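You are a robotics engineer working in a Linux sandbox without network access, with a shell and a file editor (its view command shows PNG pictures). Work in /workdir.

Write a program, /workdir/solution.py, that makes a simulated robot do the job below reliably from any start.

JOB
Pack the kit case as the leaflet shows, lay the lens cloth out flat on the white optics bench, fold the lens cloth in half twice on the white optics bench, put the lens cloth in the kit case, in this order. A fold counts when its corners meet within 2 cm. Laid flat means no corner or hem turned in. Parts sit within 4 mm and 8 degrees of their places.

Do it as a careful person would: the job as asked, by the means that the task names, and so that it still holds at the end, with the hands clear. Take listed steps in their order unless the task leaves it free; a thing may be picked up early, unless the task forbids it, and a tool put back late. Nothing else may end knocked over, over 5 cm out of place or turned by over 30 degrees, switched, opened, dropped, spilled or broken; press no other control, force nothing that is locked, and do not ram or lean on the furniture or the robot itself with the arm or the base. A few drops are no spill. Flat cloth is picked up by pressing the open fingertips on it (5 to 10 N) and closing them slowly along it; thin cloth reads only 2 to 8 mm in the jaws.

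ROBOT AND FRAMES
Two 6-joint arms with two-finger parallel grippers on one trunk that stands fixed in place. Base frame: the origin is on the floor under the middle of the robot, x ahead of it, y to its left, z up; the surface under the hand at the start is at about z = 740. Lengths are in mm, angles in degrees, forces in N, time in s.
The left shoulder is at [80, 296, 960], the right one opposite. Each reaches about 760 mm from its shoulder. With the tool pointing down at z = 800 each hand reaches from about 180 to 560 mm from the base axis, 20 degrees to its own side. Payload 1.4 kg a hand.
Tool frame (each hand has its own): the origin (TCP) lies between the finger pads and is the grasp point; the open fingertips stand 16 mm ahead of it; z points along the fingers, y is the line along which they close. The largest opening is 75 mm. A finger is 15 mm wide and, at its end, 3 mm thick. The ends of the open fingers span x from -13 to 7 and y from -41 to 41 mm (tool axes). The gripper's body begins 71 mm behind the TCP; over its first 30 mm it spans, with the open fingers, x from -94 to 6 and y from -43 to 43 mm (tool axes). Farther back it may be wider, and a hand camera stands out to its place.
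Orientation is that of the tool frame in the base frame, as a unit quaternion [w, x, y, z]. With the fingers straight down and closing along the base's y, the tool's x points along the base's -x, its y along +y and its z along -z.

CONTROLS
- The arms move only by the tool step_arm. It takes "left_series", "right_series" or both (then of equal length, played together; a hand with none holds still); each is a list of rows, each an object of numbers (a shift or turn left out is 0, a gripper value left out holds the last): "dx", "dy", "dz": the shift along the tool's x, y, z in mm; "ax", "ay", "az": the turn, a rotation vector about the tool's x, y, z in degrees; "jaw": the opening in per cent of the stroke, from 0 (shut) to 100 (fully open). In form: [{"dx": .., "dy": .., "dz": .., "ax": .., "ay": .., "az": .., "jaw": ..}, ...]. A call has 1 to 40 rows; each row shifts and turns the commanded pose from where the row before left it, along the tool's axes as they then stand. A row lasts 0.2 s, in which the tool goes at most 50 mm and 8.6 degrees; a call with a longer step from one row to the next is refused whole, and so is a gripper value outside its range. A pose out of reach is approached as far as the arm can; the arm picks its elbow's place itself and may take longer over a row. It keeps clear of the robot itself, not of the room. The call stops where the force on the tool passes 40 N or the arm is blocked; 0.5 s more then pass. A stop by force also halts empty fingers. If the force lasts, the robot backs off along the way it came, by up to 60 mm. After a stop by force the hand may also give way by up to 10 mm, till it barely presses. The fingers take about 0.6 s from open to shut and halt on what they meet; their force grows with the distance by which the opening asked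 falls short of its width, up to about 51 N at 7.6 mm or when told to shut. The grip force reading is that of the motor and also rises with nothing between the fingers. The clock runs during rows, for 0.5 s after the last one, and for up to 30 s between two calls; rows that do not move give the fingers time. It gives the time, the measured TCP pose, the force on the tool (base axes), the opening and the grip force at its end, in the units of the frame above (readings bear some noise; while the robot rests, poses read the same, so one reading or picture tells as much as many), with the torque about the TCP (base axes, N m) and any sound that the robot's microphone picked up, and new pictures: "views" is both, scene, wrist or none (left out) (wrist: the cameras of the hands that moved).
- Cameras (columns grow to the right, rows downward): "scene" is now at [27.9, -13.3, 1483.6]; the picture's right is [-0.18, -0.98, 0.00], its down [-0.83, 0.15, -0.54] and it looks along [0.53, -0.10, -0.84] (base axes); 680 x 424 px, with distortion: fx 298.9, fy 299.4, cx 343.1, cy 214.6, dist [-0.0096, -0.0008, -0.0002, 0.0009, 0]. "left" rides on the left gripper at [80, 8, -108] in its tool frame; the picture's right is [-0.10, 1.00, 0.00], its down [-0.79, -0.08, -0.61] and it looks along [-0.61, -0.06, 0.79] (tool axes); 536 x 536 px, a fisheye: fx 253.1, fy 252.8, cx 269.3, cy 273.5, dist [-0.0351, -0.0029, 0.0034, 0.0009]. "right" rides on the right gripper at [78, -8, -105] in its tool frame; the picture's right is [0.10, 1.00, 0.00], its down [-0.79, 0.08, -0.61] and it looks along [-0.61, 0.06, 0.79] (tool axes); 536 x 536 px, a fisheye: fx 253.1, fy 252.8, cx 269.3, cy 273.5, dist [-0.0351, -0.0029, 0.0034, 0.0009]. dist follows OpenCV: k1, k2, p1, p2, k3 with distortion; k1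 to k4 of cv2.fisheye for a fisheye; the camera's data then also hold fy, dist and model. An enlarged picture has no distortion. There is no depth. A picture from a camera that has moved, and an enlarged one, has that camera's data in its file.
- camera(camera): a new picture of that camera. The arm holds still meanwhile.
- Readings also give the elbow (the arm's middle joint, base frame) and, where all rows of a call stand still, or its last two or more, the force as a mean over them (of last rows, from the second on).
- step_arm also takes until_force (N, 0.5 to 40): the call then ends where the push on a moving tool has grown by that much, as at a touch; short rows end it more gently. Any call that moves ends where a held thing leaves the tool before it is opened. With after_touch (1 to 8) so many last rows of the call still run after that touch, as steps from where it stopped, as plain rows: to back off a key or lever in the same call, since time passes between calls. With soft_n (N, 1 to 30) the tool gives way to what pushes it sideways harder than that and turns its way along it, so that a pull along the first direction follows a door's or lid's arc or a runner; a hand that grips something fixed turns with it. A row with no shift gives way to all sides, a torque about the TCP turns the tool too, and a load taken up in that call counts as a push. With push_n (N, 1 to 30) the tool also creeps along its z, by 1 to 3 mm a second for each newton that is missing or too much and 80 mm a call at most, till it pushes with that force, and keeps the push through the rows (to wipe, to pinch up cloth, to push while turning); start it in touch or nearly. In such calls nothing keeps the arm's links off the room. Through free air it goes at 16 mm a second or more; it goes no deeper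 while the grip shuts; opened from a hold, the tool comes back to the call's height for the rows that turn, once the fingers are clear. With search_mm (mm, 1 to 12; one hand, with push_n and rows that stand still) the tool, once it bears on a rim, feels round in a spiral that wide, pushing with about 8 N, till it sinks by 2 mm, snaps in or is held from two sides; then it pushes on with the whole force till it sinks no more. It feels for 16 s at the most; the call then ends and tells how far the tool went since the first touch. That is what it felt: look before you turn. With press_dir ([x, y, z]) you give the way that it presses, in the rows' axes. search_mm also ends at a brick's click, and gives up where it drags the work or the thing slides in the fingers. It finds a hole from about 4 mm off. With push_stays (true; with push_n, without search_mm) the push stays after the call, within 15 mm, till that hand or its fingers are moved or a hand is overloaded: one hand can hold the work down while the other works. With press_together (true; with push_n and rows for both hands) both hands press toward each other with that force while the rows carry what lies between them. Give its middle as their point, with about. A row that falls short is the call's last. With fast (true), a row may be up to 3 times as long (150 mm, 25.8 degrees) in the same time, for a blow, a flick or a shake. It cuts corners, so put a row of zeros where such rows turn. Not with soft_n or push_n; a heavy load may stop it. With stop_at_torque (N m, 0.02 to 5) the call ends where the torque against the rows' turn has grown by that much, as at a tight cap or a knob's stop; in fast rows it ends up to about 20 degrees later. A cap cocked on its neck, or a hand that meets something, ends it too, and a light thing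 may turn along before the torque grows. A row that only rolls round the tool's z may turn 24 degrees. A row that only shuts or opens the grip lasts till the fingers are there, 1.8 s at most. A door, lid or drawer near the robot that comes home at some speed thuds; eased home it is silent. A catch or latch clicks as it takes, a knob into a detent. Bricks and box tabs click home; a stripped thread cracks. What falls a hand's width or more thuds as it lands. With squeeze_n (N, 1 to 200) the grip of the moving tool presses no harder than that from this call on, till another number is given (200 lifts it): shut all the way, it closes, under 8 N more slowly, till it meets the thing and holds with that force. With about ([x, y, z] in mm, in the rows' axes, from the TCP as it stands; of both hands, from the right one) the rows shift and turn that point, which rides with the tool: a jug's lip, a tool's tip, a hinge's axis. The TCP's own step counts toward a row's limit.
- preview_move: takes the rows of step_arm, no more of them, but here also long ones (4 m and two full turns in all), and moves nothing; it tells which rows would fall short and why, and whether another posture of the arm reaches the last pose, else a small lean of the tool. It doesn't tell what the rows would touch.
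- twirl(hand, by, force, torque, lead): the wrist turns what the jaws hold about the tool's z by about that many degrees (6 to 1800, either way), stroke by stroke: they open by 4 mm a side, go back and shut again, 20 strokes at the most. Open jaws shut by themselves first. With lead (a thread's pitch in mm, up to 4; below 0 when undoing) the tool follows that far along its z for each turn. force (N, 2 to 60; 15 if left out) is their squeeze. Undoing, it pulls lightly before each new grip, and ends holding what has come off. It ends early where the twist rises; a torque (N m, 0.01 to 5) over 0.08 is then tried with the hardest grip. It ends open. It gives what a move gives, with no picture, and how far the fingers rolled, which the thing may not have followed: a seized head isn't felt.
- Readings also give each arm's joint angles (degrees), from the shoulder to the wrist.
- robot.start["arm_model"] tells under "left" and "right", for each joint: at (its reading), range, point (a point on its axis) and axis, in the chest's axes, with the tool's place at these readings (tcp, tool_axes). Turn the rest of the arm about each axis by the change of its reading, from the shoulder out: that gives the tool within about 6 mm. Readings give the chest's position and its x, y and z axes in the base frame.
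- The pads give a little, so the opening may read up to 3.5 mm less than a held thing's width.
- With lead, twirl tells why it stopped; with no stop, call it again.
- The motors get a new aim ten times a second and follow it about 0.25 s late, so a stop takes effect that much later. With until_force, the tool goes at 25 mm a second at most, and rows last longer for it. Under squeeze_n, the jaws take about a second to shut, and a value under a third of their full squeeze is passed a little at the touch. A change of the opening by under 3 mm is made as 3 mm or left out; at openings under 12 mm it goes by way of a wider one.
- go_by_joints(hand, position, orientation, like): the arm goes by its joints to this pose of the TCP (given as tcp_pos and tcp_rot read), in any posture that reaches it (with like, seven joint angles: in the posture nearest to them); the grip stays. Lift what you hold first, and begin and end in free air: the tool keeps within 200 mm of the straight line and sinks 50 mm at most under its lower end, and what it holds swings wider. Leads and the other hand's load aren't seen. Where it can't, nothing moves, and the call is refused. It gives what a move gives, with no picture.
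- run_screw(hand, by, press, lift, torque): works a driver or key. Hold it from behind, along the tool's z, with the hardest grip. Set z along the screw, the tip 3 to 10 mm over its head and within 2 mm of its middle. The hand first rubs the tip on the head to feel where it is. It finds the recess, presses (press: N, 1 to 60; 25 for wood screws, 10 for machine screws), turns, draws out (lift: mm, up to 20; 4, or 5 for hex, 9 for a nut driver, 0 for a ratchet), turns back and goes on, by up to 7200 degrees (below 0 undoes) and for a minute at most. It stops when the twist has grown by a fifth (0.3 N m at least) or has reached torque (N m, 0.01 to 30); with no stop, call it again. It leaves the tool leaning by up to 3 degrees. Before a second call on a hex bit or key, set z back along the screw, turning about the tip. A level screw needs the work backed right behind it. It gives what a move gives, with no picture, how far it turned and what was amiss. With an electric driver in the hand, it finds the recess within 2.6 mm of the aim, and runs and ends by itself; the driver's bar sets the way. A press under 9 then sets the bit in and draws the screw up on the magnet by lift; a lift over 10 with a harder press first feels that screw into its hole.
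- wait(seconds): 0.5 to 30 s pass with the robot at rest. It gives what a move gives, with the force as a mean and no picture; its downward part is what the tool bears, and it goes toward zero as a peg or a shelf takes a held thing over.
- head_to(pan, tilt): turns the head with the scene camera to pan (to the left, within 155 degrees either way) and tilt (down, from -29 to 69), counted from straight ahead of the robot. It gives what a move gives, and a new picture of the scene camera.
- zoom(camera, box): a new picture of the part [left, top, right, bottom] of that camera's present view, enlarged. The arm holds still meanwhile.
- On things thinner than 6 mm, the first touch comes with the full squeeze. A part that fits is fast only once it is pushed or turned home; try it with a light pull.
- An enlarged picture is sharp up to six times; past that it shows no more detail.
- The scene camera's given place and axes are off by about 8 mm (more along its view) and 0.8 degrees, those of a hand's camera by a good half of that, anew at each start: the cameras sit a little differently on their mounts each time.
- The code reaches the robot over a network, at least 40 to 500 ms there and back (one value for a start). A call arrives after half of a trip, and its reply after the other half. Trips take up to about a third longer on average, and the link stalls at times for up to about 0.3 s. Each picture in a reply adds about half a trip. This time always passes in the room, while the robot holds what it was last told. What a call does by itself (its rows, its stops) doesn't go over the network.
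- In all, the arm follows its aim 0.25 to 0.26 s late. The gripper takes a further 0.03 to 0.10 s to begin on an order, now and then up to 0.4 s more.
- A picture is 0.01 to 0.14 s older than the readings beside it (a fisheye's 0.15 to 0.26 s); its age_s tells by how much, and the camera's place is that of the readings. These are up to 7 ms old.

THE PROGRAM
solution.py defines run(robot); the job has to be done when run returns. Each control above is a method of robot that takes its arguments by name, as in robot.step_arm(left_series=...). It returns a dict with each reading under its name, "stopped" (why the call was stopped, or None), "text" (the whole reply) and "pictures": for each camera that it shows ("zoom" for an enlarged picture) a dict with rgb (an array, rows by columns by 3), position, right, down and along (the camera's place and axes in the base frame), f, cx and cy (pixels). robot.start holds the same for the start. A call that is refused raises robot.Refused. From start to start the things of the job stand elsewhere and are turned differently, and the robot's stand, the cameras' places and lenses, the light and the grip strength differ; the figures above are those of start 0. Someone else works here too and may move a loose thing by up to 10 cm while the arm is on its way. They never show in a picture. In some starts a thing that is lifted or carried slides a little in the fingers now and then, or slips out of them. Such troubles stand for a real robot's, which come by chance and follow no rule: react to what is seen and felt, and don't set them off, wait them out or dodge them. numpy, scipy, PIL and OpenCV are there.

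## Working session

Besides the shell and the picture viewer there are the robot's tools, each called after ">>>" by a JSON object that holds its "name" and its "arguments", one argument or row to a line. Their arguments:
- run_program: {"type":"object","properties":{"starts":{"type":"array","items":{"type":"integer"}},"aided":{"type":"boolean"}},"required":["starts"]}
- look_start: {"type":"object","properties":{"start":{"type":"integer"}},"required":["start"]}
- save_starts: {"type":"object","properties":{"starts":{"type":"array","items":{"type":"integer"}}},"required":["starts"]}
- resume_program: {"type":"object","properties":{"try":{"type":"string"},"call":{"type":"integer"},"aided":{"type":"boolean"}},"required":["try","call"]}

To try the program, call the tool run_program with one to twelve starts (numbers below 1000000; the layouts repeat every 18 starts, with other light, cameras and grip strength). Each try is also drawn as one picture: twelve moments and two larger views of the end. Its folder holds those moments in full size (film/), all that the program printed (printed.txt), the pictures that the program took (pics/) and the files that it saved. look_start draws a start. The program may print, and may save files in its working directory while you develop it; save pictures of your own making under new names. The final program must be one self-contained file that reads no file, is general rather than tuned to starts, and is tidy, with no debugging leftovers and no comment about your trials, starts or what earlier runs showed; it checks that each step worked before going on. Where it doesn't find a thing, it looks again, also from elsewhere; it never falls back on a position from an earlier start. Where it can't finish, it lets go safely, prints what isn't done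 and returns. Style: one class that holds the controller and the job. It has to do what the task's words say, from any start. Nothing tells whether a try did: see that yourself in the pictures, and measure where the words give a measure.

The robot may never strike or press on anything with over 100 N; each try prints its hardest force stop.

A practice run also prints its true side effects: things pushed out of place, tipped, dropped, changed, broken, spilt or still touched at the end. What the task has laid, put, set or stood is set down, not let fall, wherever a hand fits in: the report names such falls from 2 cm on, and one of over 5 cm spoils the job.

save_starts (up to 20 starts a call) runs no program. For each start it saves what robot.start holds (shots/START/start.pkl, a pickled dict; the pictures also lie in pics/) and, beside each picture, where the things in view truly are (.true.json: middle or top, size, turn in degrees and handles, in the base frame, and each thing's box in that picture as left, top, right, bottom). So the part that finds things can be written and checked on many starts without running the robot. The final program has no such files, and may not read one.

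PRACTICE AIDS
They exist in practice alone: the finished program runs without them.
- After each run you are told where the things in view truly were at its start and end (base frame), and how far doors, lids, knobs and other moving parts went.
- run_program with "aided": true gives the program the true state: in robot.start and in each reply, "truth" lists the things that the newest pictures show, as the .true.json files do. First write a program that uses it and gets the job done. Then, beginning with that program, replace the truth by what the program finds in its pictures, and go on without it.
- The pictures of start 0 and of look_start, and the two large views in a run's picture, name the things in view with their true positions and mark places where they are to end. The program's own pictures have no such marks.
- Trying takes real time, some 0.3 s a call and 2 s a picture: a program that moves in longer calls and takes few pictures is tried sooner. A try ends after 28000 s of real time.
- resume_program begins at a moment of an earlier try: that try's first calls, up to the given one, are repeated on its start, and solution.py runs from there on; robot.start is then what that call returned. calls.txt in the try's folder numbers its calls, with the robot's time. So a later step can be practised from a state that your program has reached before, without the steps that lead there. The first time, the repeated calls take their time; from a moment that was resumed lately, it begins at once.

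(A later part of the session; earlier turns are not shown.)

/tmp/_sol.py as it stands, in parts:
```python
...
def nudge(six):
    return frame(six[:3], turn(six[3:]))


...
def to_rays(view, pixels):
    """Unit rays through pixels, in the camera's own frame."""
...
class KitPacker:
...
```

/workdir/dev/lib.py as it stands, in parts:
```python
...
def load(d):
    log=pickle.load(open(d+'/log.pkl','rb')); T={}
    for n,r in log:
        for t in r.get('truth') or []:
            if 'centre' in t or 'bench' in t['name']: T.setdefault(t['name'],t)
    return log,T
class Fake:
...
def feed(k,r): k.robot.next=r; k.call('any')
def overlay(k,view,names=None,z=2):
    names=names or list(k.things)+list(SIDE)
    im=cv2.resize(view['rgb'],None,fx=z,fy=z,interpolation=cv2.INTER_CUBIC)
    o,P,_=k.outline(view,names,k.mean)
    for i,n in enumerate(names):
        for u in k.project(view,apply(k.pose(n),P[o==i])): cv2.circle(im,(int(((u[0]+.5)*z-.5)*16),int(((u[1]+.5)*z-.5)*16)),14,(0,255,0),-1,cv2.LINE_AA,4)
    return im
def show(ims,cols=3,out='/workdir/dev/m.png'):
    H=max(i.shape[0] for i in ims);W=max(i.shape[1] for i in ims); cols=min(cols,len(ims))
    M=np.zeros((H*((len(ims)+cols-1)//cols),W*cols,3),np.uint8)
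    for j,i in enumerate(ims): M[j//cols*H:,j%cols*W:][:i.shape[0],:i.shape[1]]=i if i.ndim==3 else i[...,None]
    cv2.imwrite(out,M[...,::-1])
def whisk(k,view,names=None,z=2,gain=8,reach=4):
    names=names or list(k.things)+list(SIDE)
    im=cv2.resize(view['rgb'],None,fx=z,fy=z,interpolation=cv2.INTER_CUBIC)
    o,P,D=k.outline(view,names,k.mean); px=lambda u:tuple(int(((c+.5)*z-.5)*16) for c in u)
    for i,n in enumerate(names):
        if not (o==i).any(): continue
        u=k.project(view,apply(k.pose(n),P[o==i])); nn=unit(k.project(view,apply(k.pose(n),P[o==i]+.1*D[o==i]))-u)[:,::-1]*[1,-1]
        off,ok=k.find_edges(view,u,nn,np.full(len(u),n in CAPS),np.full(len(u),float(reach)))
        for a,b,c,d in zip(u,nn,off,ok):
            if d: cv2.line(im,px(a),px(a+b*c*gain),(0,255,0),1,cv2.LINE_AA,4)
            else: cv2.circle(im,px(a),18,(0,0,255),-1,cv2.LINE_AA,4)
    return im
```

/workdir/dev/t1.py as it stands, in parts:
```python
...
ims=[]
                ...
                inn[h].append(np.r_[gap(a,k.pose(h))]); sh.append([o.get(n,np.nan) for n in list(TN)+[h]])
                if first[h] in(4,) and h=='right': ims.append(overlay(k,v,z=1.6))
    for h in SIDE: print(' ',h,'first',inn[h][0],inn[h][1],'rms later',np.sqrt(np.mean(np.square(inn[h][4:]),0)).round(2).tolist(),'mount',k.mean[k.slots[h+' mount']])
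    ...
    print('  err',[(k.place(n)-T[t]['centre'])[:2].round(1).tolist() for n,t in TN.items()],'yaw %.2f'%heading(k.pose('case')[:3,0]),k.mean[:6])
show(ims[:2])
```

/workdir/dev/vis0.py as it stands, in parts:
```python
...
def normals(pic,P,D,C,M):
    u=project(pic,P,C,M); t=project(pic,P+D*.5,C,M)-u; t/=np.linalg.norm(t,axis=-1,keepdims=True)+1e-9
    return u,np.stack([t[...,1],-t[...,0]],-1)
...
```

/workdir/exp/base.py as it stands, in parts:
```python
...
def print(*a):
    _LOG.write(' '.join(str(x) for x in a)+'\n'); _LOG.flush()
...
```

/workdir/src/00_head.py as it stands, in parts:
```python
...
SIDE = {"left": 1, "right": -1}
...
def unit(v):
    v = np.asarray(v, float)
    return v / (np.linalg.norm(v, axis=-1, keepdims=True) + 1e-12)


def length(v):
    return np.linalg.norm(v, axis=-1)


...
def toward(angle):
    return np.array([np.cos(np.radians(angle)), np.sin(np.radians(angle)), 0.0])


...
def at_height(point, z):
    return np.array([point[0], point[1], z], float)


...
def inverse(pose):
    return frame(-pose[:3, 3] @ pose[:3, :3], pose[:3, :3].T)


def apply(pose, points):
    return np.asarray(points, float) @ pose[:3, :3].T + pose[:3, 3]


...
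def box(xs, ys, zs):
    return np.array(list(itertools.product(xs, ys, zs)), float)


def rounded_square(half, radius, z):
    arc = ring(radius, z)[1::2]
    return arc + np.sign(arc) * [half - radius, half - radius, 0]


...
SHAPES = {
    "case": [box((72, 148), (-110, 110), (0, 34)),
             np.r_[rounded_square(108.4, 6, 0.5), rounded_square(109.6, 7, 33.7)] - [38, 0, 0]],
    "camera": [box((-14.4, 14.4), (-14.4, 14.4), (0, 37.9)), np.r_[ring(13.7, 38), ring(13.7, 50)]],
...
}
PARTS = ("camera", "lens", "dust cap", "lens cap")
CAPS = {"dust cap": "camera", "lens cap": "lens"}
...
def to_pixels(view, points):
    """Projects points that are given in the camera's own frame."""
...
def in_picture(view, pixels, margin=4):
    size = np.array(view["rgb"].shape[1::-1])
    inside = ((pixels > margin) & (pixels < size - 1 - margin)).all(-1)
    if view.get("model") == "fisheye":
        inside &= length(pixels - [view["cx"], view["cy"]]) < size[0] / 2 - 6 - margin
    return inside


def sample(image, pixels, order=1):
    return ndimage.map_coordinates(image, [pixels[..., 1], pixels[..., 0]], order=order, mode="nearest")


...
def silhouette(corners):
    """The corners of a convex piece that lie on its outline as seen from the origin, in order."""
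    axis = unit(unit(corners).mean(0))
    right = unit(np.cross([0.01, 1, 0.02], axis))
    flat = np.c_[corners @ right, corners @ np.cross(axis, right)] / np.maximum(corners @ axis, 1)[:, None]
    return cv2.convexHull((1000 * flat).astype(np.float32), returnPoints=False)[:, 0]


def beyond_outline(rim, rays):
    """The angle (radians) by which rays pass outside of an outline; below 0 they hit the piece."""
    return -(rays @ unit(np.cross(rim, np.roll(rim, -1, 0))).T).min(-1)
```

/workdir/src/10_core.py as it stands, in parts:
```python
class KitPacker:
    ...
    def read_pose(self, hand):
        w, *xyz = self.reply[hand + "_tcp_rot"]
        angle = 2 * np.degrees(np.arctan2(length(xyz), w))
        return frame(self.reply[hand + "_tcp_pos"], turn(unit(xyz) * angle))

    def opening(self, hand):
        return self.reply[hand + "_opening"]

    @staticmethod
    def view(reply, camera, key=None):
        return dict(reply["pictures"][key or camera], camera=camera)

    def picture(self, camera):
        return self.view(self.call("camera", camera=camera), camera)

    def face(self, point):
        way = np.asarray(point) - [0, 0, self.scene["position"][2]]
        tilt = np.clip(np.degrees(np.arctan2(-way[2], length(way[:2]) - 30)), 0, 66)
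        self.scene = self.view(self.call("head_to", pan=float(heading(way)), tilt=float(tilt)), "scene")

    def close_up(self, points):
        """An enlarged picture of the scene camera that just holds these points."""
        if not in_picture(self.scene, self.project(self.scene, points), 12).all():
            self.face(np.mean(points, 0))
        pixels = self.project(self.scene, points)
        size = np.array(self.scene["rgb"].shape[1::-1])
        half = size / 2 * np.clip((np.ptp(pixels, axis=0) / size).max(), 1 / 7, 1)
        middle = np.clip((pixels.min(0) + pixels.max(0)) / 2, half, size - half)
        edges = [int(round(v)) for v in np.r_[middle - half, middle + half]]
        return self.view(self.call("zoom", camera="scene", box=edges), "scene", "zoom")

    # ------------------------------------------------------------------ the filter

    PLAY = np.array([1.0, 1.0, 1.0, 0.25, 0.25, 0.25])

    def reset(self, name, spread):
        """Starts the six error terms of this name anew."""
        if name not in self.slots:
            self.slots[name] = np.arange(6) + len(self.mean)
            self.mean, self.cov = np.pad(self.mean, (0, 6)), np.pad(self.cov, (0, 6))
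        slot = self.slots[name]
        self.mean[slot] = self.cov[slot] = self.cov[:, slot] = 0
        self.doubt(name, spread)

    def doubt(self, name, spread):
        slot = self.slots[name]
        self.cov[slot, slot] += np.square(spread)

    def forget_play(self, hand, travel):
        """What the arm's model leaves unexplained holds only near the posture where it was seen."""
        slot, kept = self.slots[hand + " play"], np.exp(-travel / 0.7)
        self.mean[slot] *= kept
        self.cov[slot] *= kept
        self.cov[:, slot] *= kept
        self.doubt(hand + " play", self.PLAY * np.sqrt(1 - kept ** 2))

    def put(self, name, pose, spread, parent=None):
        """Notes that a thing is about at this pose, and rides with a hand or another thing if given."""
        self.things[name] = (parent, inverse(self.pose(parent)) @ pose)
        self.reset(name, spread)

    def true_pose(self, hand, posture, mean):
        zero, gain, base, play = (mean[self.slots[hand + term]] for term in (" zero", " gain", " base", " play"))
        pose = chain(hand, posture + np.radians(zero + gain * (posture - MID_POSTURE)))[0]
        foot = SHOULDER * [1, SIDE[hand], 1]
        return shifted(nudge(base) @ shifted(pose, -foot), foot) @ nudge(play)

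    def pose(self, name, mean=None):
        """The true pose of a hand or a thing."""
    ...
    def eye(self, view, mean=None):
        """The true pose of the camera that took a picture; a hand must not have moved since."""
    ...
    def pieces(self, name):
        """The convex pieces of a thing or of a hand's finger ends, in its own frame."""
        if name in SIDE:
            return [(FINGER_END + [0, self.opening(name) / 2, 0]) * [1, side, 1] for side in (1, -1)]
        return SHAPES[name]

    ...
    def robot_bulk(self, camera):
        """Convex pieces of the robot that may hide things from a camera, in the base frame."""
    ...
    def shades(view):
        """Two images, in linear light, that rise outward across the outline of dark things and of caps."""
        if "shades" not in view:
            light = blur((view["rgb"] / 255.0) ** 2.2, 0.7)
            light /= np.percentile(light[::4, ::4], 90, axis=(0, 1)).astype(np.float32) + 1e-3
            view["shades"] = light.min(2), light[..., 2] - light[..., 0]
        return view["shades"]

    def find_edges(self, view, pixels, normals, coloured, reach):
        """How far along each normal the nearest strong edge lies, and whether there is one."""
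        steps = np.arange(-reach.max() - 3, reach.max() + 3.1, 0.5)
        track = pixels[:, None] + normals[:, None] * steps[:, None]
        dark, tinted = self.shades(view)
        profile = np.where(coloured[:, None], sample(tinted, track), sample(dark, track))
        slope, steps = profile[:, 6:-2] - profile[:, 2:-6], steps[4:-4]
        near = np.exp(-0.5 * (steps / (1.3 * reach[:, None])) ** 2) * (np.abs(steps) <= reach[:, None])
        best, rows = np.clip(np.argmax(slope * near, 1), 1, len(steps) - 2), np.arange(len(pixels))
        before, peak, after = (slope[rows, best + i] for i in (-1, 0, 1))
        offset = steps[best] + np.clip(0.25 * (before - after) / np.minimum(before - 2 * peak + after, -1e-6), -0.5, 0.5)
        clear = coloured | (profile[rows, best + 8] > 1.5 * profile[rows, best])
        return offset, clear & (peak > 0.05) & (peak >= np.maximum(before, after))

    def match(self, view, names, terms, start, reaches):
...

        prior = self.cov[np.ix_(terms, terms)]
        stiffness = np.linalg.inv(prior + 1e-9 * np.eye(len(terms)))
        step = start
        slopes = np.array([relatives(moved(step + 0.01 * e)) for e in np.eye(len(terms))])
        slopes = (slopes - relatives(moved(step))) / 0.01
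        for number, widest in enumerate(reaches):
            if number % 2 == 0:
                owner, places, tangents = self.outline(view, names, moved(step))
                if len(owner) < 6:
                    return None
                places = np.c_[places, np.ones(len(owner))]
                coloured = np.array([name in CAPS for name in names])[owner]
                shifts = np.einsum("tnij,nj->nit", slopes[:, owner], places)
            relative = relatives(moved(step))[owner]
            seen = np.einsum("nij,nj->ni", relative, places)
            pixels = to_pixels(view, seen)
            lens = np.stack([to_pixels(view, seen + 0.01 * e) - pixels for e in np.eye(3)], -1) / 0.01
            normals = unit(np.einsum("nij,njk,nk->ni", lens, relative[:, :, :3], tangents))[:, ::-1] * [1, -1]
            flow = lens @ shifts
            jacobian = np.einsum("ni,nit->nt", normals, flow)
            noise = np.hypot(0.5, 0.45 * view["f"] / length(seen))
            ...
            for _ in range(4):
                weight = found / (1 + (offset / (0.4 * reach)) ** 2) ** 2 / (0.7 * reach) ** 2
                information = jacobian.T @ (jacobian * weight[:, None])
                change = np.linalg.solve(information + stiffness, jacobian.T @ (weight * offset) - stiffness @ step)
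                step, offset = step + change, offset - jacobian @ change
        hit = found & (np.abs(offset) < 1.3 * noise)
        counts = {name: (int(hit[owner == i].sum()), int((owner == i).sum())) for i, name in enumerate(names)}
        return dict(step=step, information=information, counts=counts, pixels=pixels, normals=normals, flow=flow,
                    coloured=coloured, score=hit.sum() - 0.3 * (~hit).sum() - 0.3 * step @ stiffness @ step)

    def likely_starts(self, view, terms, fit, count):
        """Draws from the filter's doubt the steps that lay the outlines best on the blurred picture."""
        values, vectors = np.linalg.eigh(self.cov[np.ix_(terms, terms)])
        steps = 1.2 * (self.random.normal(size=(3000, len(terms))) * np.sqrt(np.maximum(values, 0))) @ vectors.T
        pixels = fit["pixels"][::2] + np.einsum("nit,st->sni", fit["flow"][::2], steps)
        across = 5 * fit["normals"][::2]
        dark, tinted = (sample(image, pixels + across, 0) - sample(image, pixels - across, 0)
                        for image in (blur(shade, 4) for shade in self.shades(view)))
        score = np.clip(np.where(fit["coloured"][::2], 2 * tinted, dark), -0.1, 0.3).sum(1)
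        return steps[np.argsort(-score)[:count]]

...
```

View /workdir/dev/m.png

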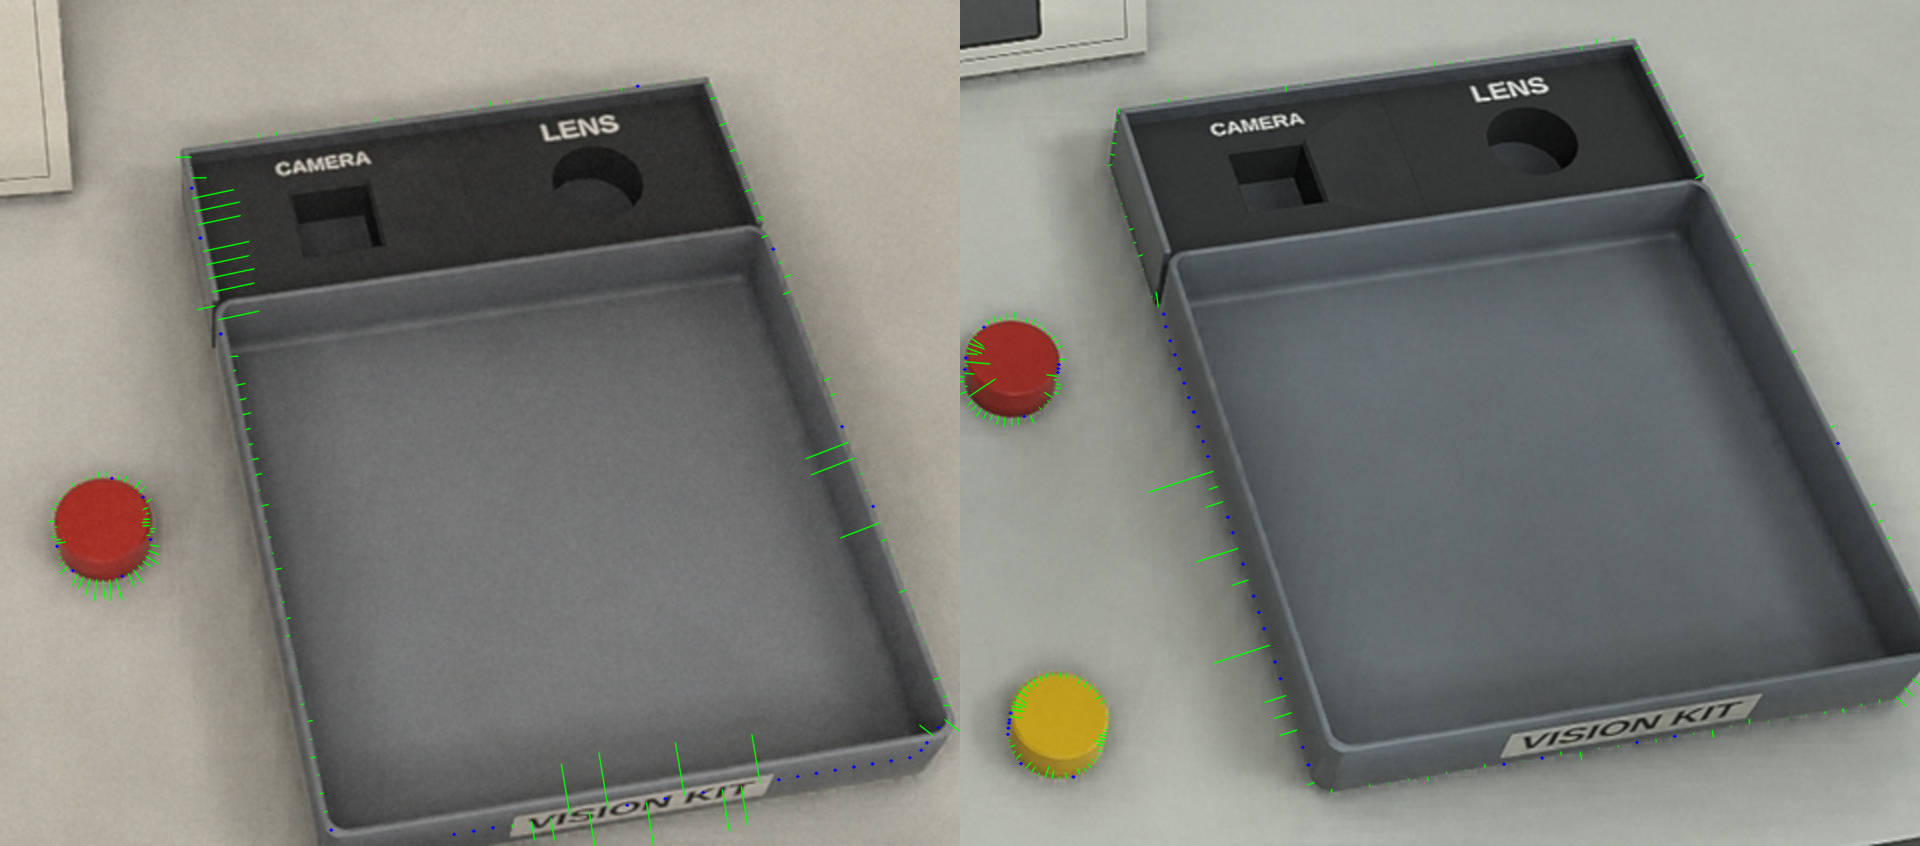

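```bash
cd /workdir/dev; cat > ed.py <<'E'
def sub(f,*pairs):
    p='/workdir/src/'+f if not f.startswith('/') else f; s=open(p).read()
    for a,b in zip(pairs[::2],pairs[1::2]):
        assert s.count(a)==1,(s.count(a),a[:80]); s=s.replace(a,b)
    open(p,'w').write(s)
def meth(f,name,new):
    """replace a whole def (method or function) by new text"""
    import re
    p='/workdir/src/'+f if not f.startswith('/') else f; s=open(p).read()
    m=re.search(r'^( *)(@staticmethod\n *)?def %s\('%name,s,re.M); ind=m.group(1)
    e=re.compile(r'\n\n+(?= {0,%d}\S)'%len(ind)).search(s,m.end())
    end=e.start() if e else len(s.rstrip('\n'))
    s=s[:m.start()]+new.strip('\n')+s[end:] if new.strip() else s[:m.start()]+s[e.end() if e else len(s):]
    open(p,'w').write(s)
E
python3 - <<'E'
from ed import *
sub('00_head.py','''    "case": [box((72, 148), (-110, 110), (0, 34)),
             np.r_[rounded_square(108.4, 6, 0.5), rounded_square(109.6, 7, 33.7)] - [38, 0, 0]],''','''    "case": [box((-148, 148), (-110, 110), (0, 34))],''',
'PARTS = (','''# The straight stretches of the case's rim: middle of the outer edge, heading outward, half length.
CASE_RIM = [((148, 0), 0, 106), ((110, 110), 90, 34), ((110, -110), -90, 34), ((-38, 109.7), 90, 98),
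            ((-38, -109.7), -90, 98), ((-147.7, 0), 180, 98), ((71.7, 0), 0, 98)]
PARTS = (''')
meth('00_head.py','rounded_square','')
meth('10_core.py','outline','''
    @staticmethod
    def rim_marks(eye, focal):
        """Points and tangents on the case's rim, and whether it shows there as a bright ridge.

        The foot of the case is lost in its shadow, so the rim stands in for the outline.
        """
        marks = []
        for middle, angle, half in CASE_RIM:
            along, by_foam = toward(angle - 90), middle == CASE_RIM[-1][0]
            for point in at_height(middle, 34) + np.arange(-half, half, 6.0)[:, None] * along:
                wall = focal * 34 * (eye - point) @ toward(angle) / length(eye - point) ** 2
                if wall < 0:
                    marks.append((point, -along if by_foam else along, False))
                elif wall > 5:
                    marks.append((point - 1.4 * toward(angle), along, True))
        return [np.array(column) for column in zip(*marks)]

    def outline(self, view, names, mean):
        """Points on the free outlines of these things: owner, place and tangent in its frame, kind of edge."""
        from_base = inverse(self.eye(view, mean))
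        rims = []
        for name in list(self.things) + list(SIDE):
            relative = from_base @ self.pose(name, mean)
            for piece in self.pieces(name):
                rims.append((name, relative, piece[silhouette(apply(relative, piece))]))
        bulk = [apply(inverse(self.eye(view)), piece) for piece in self.robot_bulk(view["camera"])]
        screens = [(name, apply(relative, rim)) for name, relative, rim in rims]
        screens += [(None, piece[silhouette(piece)]) for piece in bulk]
        columns = []
        for index, (name, relative, rim) in enumerate(rims):
            if name not in names:
                continue
            if name == "case":
                points, along, ridge = self.rim_marks(inverse(relative)[:3, 3], view["f"])
            else:
                sides = np.roll(rim, -1, 0) - rim
                run = np.r_[0, np.cumsum(length(sides))]
                marks = np.arange(0.5, run[-1], 2.5)
                side = np.searchsorted(run, marks) - 1
                along, ridge = unit(sides)[side], np.zeros(len(marks), bool)
                points = rim[side] + along * (marks - run[side])[:, None]
            seen = apply(relative, points)
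            free, kind = in_picture(view, to_pixels(view, seen)), np.where(ridge, "ridge", "dark")
            for other, (screen_name, screen) in enumerate(screens):
                apart = beyond_outline(screen, unit(seen)) > 3 / view["f"]
                if name in CAPS and screen_name in ("case", CAPS[name]):
                    kind[~apart] = "tint"
                elif other != index:
                    free &= apart
            columns.append((np.full(free.sum(), names.index(name)), points[free], along[free], kind[free]))
        return [np.concatenate(column) for column in zip(*columns)]
''')
meth('10_core.py','find_edges','''
    def find_edges(self, view, pixels, normals, kind, reach):
        """How far along each normal the nearest strong edge of its kind lies, and whether there is one."""
        steps = np.arange(-reach.max() - 4, reach.max() + 4.1, 0.5)
        track = pixels[:, None] + normals[:, None] * steps[:, None]
        dark, tint = self.shades(view)
        profile = np.where(kind[:, None] == "tint", sample(tint, track), sample(dark, track))
        inner, middle, outer = profile[:, :-12], profile[:, 6:-6], profile[:, 12:]
        strength = profile[:, 8:-4] - profile[:, 4:-8]
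        strength = np.where(kind[:, None] == "ridge", 1.5 * (middle - np.maximum(inner, outer)), strength)
        steps = steps[6:-6]
        near = np.exp(-0.5 * (steps / (1.3 * reach[:, None])) ** 2) * (np.abs(steps) <= reach[:, None])
        best, rows = np.clip(np.argmax(strength * near, 1), 1, len(steps) - 2), np.arange(len(pixels))
        before, peak, after = (strength[rows, best + i] for i in (-1, 0, 1))
        fraction = np.clip(0.25 * (before - after) / np.minimum(before - 2 * peak + after, -1e-6), -0.5, 0.5)
        clear = (kind != "dark") | (outer[rows, best] > 1.5 * inner[rows, best])
        return steps[best] + fraction, clear & (peak > 0.04)
''')
sub('10_core.py','owner, places, tangents = self.outline','owner, places, tangents, kind = self.outline',
'                coloured = np.array([name in CAPS for name in names])[owner]\n','',
'normals, coloured, reach)\n            for','normals, kind, reach)\n            for','coloured=coloured,','kind=kind,',
'''        dark, tinted = (sample(image, pixels + across, 0) - sample(image, pixels - across, 0)
                        for image in (blur(shade, 4) for shade in self.shades(view)))
        score = np.clip(np.where(fit["coloured"][::2], 2 * tinted, dark), -0.1, 0.3).sum(1)
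''','''        image = blur(self.shades(view)[0], 4)
        score = np.clip(sample(image, pixels + across, 0) - sample(image, pixels - across, 0), -0.1, 0.3).sum(1)
''')
sub('/workdir/dev/lib.py','o,P,_=k','o,P,_,_=k','o,P,D=k','o,P,D,K=k','np.full(len(u),n in CAPS)','K[o==i]')
sub('/workdir/dev/t1.py',"if first[h] in(4,) and h=='right': ims.append(overlay(k,v,z=1.6))","if first[h] in(13,) and h=='left': ims.append(whisk(k,v,z=4,gain=4)[900:1400,700:1600])","show(ims[:2])","show(ims[:4],2)")
E
python3 t1.py 0 3 9 12
```

```text
0 {'case': 1.0, 'lens cap': 1.0}
  left first [ -5.4   7.2 -11.8  -0.1   2.9   0.7] [ 4.2 -1.8  9.6 -0.7 -1.  -0.1] rms later [0.54, 0.66, 0.51, 0.11, 0.09, 0.11] mount [-2.6 -4.   5.9  0.2 -0.2 -0.3]
  right first [-3.5  3.1  3.   0.5 -1.1  0.2] [-1.5  2.   2.1 -0.1 -0.6  0.3] rms later [0.4, 0.8, 0.92, 0.14, 0.12, 0.13] mount [ -0.3  -0.  -12.1   0.5  -0.2  -0.1]
  shares [0.81, 0.98, 0.94, 0.92, 0.95, 0.82] [0.6, 0.79, 0.59, 0.55, 0.53, 0.15] time 0.11 0.84 fingers in scene 26 [-0.3  0.2 -0.   0.8] [1.  0.9 1.3 0.1]
  err [[0.1, -0.6], [0.2, 0.2], [-0.8, -0.7], [-0.4, 0.1], [-0.2, -0.5]] yaw 0.10 [ 1.  -5.2  1.1  0.  -0.3 -0.2]
3 {'case': 1.0, 'camera': 1.0, 'lens': 1.0, 'dust cap': 0.95}
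  left first [-2.5  0.9 -6.5 -1.2  1.3  1.1] [ 1.   1.9  2.  -0.1  0.   0.1] rms later [1.02, 0.71, 0.58, 0.13, 0.1, 0.18] mount [-1.  -4.7  3.7  0.2  0.4 -0.2]
  right first [-0.2 -5.9  0.2 -1.   1.5 -0.2] [ 1.2  2.1  2.3  0.7 -0.5  0.1] rms later [0.62, 0.84, 0.4, 0.08, 0.09, 0.18] mount [ 0.4  0.9 -3.6 -0.2 -0.1  0.1]
  shares [0.75, 0.99, 0.96, 0.93, 0.99, 0.69] [0.35, 0.94, 0.75, 0.45, 0.91, 0.06] time 0.12 1.59 fingers in scene 20 [-0.3 -0.   0.   0.9] [1.5 0.8 0.8 0.1]
  err [[-1.1, 0.1], [-0.6, 0.2], [-0.4, 0.4], [0.0, -0.0], [0.0, 0.9]] yaw -0.02 [ 4.8 -3.5  2.7 -0.4  0.2 -0.3]
9 {'case': 0.99, 'camera': 0.88, 'lens': 0.98, 'dust cap': 0.95}
  left first [-1.3  0.   1.4 -0.2 -1.3  0.5] [-1.   0.9 -0.4 -0.2  0.  -0.1] rms later [0.56, 1.16, 0.64, 0.11, 0.13, 0.19] mount [-0.6  0.2  4.8 -0.4 -0.3 -0.2]
  right first [-8.9 -5.4 -0.6  1.7  0.9  0.4] [ 5.2  6.6  2.8  0.4 -0.3  0.3] rms later [0.57, 0.86, 0.87, 0.15, 0.14, 0.15] mount [ 1.4 -7.  -5.1  0.   0.1 -0.3]
  shares [0.76, 0.99, 0.99, 0.94, 0.99, 0.69] [0.55, 0.73, 0.88, 0.34, 0.71, 0.06] time 0.12 1.43 fingers in scene 21 [-0.4 -0.3 -0.2  0.8] [0.9 1.  1.  0.1]
  err [[-1.4, -0.5], [-0.3, -0.1], [-1.0, -0.2], [-0.3, -0.3], [-0.2, -0.6]] yaw -0.12 [-5.8 -6.2 10.5 -0.8 -0.2 -0.6]
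12 {'case': 1.0, 'lens': 1.0, 'dust cap': 0.98, 'lens cap': 1.0}
  left first [-0.2  4.9 -2.2  3.2  1.  -0.4] [ 1.2  1.4 -1.1  0.2  0.1  0.1] rms later [0.83, 0.89, 0.52, 0.12, 0.05, 0.19] mount [ 1.3 -0.9 -2.2  0.1  0.2  0.1]
  right first [-6.7 12.1  2.8  3.7 -4.3 -2.6] [ 3.7 -2.6  3.9 -0.3 -0.6  0.1] rms later [0.8, 0.82, 0.53, 0.08, 0.12, 0.11] mount [ 1.2  3.2  3.6 -0.3  0.   0.5]
  shares [0.77, 0.97, 1.0, 0.92, 1.0, 0.9] [0.25, 0.76, 0.98, 0.28, 0.91, 0.16] time 0.11 0.82 fingers in scene 15 [-0.5 -0.4  0.   0.9] [0.6 0.8 0.3 0.1]
  err [[0.7, 0.1], [0.5, 0.8], [1.1, 0.6], [1.2, 0.5], [0.6, 0.5]] yaw 0.05 [-1.7  2.  -6.4 -0.7 -0.1  0.1]
```

View /workdir/dev/m.png

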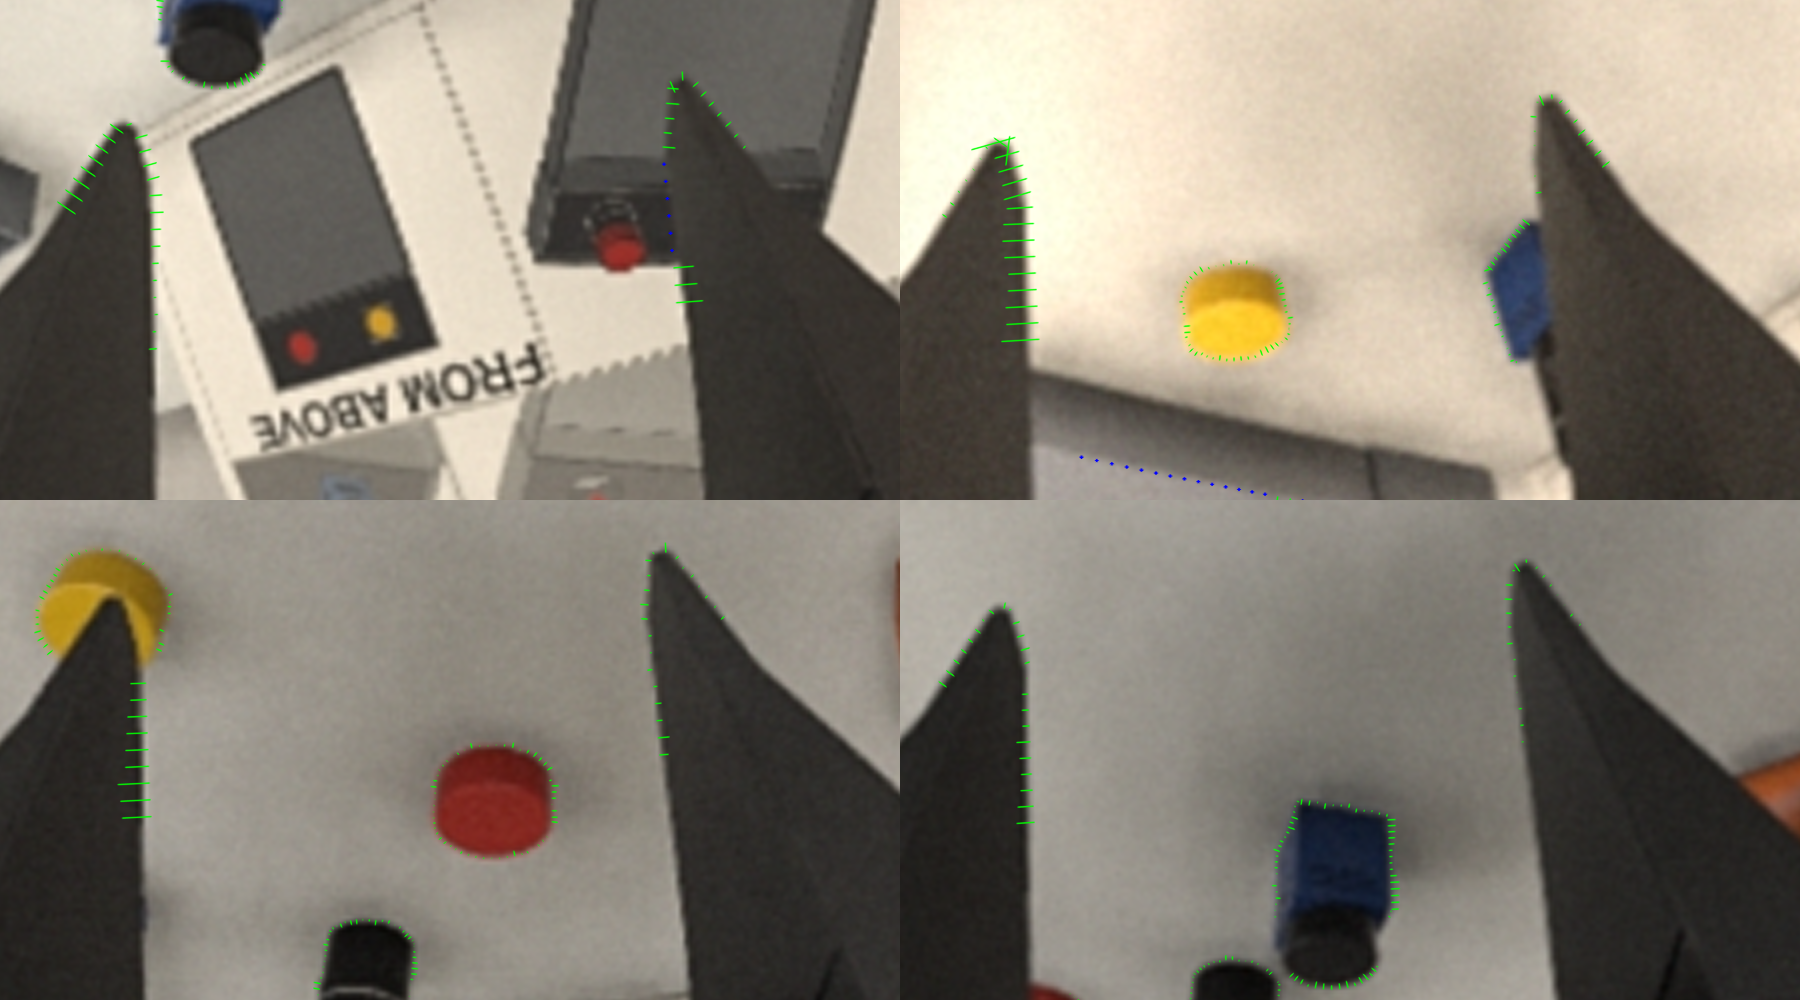

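```bash
cd /workdir/dev; cat > t3.py <<'E'
from lib import *
import lib
from scipy.optimize import least_squares
np.set_printoptions(precision=2)
D=[]
for s in (0,3,9,12):
    log,T=load(f'/workdir/runs/004_start{s}')
    for h in SIDE:
        rs=[r for n,r in log[1:] if h in r.get('pictures',{})]; V=[]
        for op in (75,45,18.7):
            same=[q for q in rs if abs(q[h+'_opening']-op)<2]
            k=KitPacker(Fake(log[0][1])); feed(k,same[0]); v=k.view(same[0],h); k.eye(v)
            v['rgb']=np.percentile([q['pictures'][h]['rgb'] for q in same],80,axis=0); V.append((v,np.mean([q[h+'_opening'] for q in same])))
        D.append((s,h,V))
def fingers(p,op):
    F=np.r_[box((-5.5,5.5),(p[0],1.8+p[1]),(16,)),box((-8,7),(0,2.3+p[1]),(14,)),box((-31,),(p[2],6.7),(-9,)),box((7,),(0,6.7+p[3]),(-9,))]
    return [(F+[0,op/2+p[4],0])*[1,sd,1] for sd in (1,-1)]
x=np.zeros(5+8*8); sig=np.r_[[1]*5,np.tile([3,3,6,.4,.4,.4,float(sys.argv[1]),float(sys.argv[2])],8)]
def rims(x,i,v,op):
    y=x[5+8*i:][:8]; E=inverse(v['mount']@nudge(y[:6])); out=[]
    for F in fingers(x[:5],op*(1+y[7]/100)+y[6]): c=apply(E,F); j=silhouette(c); out.append((F[j],c[j]))
    return out
for R in (10,6,3,2):
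    obs=[]
    for i,(s,h,V) in enumerate(D):
        for v,op in V:
            t=[]
            for F,c in rims(x,i,v,op):
                for a,b,fa,fb in zip(c,np.roll(c,-1,0),F,np.roll(F,-1,0)):
                    if fa[2]<0 and fb[2]<0: continue
                    n=max(1,int(length(b-a)/1.5)); P=a+(b-a)*((np.arange(n)+.5)/n)[:,None]; u=to_pixels(v,P); nn=unit(to_pixels(v,P+.01*(b-a))-u)[:,::-1]*[1,-1]
                    o,ok=k.find_edges(v,u,nn,np.full(n,'dark'),np.full(n,float(R))); t+=list((u+nn*o[:,None])[ok])
            obs.append((i,v,op,to_rays(v,np.array(t))))
    f=lambda x:np.concatenate([np.min([beyond_outline(c,d) for F,c in rims(x,i,v,op)],0)*v['f'] for i,v,op,d in obs]+[x/sig])
    r=least_squares(f,x,loss='soft_l1',f_scale=.5,diff_step=None,x_scale=sig,max_nfev=15); x=r.x
print(x[:5],np.sqrt(np.mean(r.fun[:-len(x)]**2)))
for i,(s,h,V) in enumerate(D): print(s,h,x[5+8*i:][:8],V[0][0]['mount'][:3,3])
E
python3 t3.py .001 .001 & python3 t3.py 1 .001 >o1.txt; wait; cat o1.txt
```

```text
[ 0.25  0.24  1.08 -0.04 -0.07] 0.7755499933617702
0 left [-1.93 -3.81  4.95  0.2  -0.64  0.06  0.    0.  ] [  78.89    7.74 -107.13]
0 right [  5.72  -0.48 -12.92   0.11  -2.5    0.27   0.     0.  ] [  78.25   -7.15 -106.01]
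3 left [-4.64 -5.03  4.46  0.15  1.79 -0.26 -0.    0.  ] [  80.76    8.13 -108.08]
3 right [-6.75  1.85 -3.15  0.1   2.74 -0.5   0.    0.  ] [  79.35   -8.74 -108.38]
9 left [-3.75  1.42  4.64  0.01  1.03 -0.19  0.    0.  ] [  80.96    7.35 -108.12]
9 right [-2.86 -5.79 -6.26  0.41  1.83 -0.96  0.    0.  ] [  78.61   -8.38 -108.24]
12 left [ 0.38 -0.68 -3.2   0.17  0.55  0.05 -0.    0.  ] [  79.49    8.69 -107.56]
12 right [ 2.22  4.07  2.92 -0.08 -0.42  0.34 -0.    0.  ] [  80.42   -8.38 -108.47]
[ 0.26  0.23  1.13 -0.07  0.01] 0.7571272613394542
0 left [-1.06 -3.8   2.94  0.12 -0.98  0.12  0.87  0.  ] [  78.89    7.74 -107.13]
0 right [  5.78  -0.45 -13.23   0.09  -2.52   0.28  -0.08   0.  ] [  78.25   -7.15 -106.01]
3 left [-4.82 -5.12  4.75  0.11  1.87 -0.27 -0.27  0.  ] [  80.76    8.13 -108.08]
3 right [-7.34  1.92 -5.26  0.05  2.93 -0.49  0.71  0.  ] [  79.35   -8.74 -108.38]
9 left [-3.78  1.44  4.52 -0.    1.04 -0.21 -0.14  0.  ] [  80.96    7.35 -108.12]
9 right [-3.44 -5.68 -8.98  0.43  2.05 -1.01  0.93  0.  ] [  78.61   -8.38 -108.24]
12 left [ 0.88 -0.37 -2.03  0.32  0.36  0.05 -0.63  0.  ] [  79.49    8.69 -107.56]
12 right [ 1.84  3.86  4.92 -0.03 -0.29  0.43 -0.93  0.  ] [  80.42   -8.38 -108.47]
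```

```bash
cd /workdir && ls && wc -l src/* dev/*.py exp/*.py
```

```text
__pycache__
dev
exp
pics
runs
shots
solution.py
src
start0
  224 src/00_head.py
  337 src/10_core.py
   17 dev/a1.py
   31 dev/a2.py
   64 dev/a3.py
   85 dev/a4.py
   19 dev/a5.py
   84 dev/a6.py
   14 dev/ed.py
   28 dev/kin0.py
   42 dev/lib.py
   15 dev/mont.py
   12 dev/summ.py
   29 dev/t1.py
   10 dev/t2.py
   37 dev/t3.py
   87 dev/vis0.py
   90 exp/base.py
   31 exp/e1.py
   24 exp/e2.py
   17 exp/e3.py
 1297 total
```

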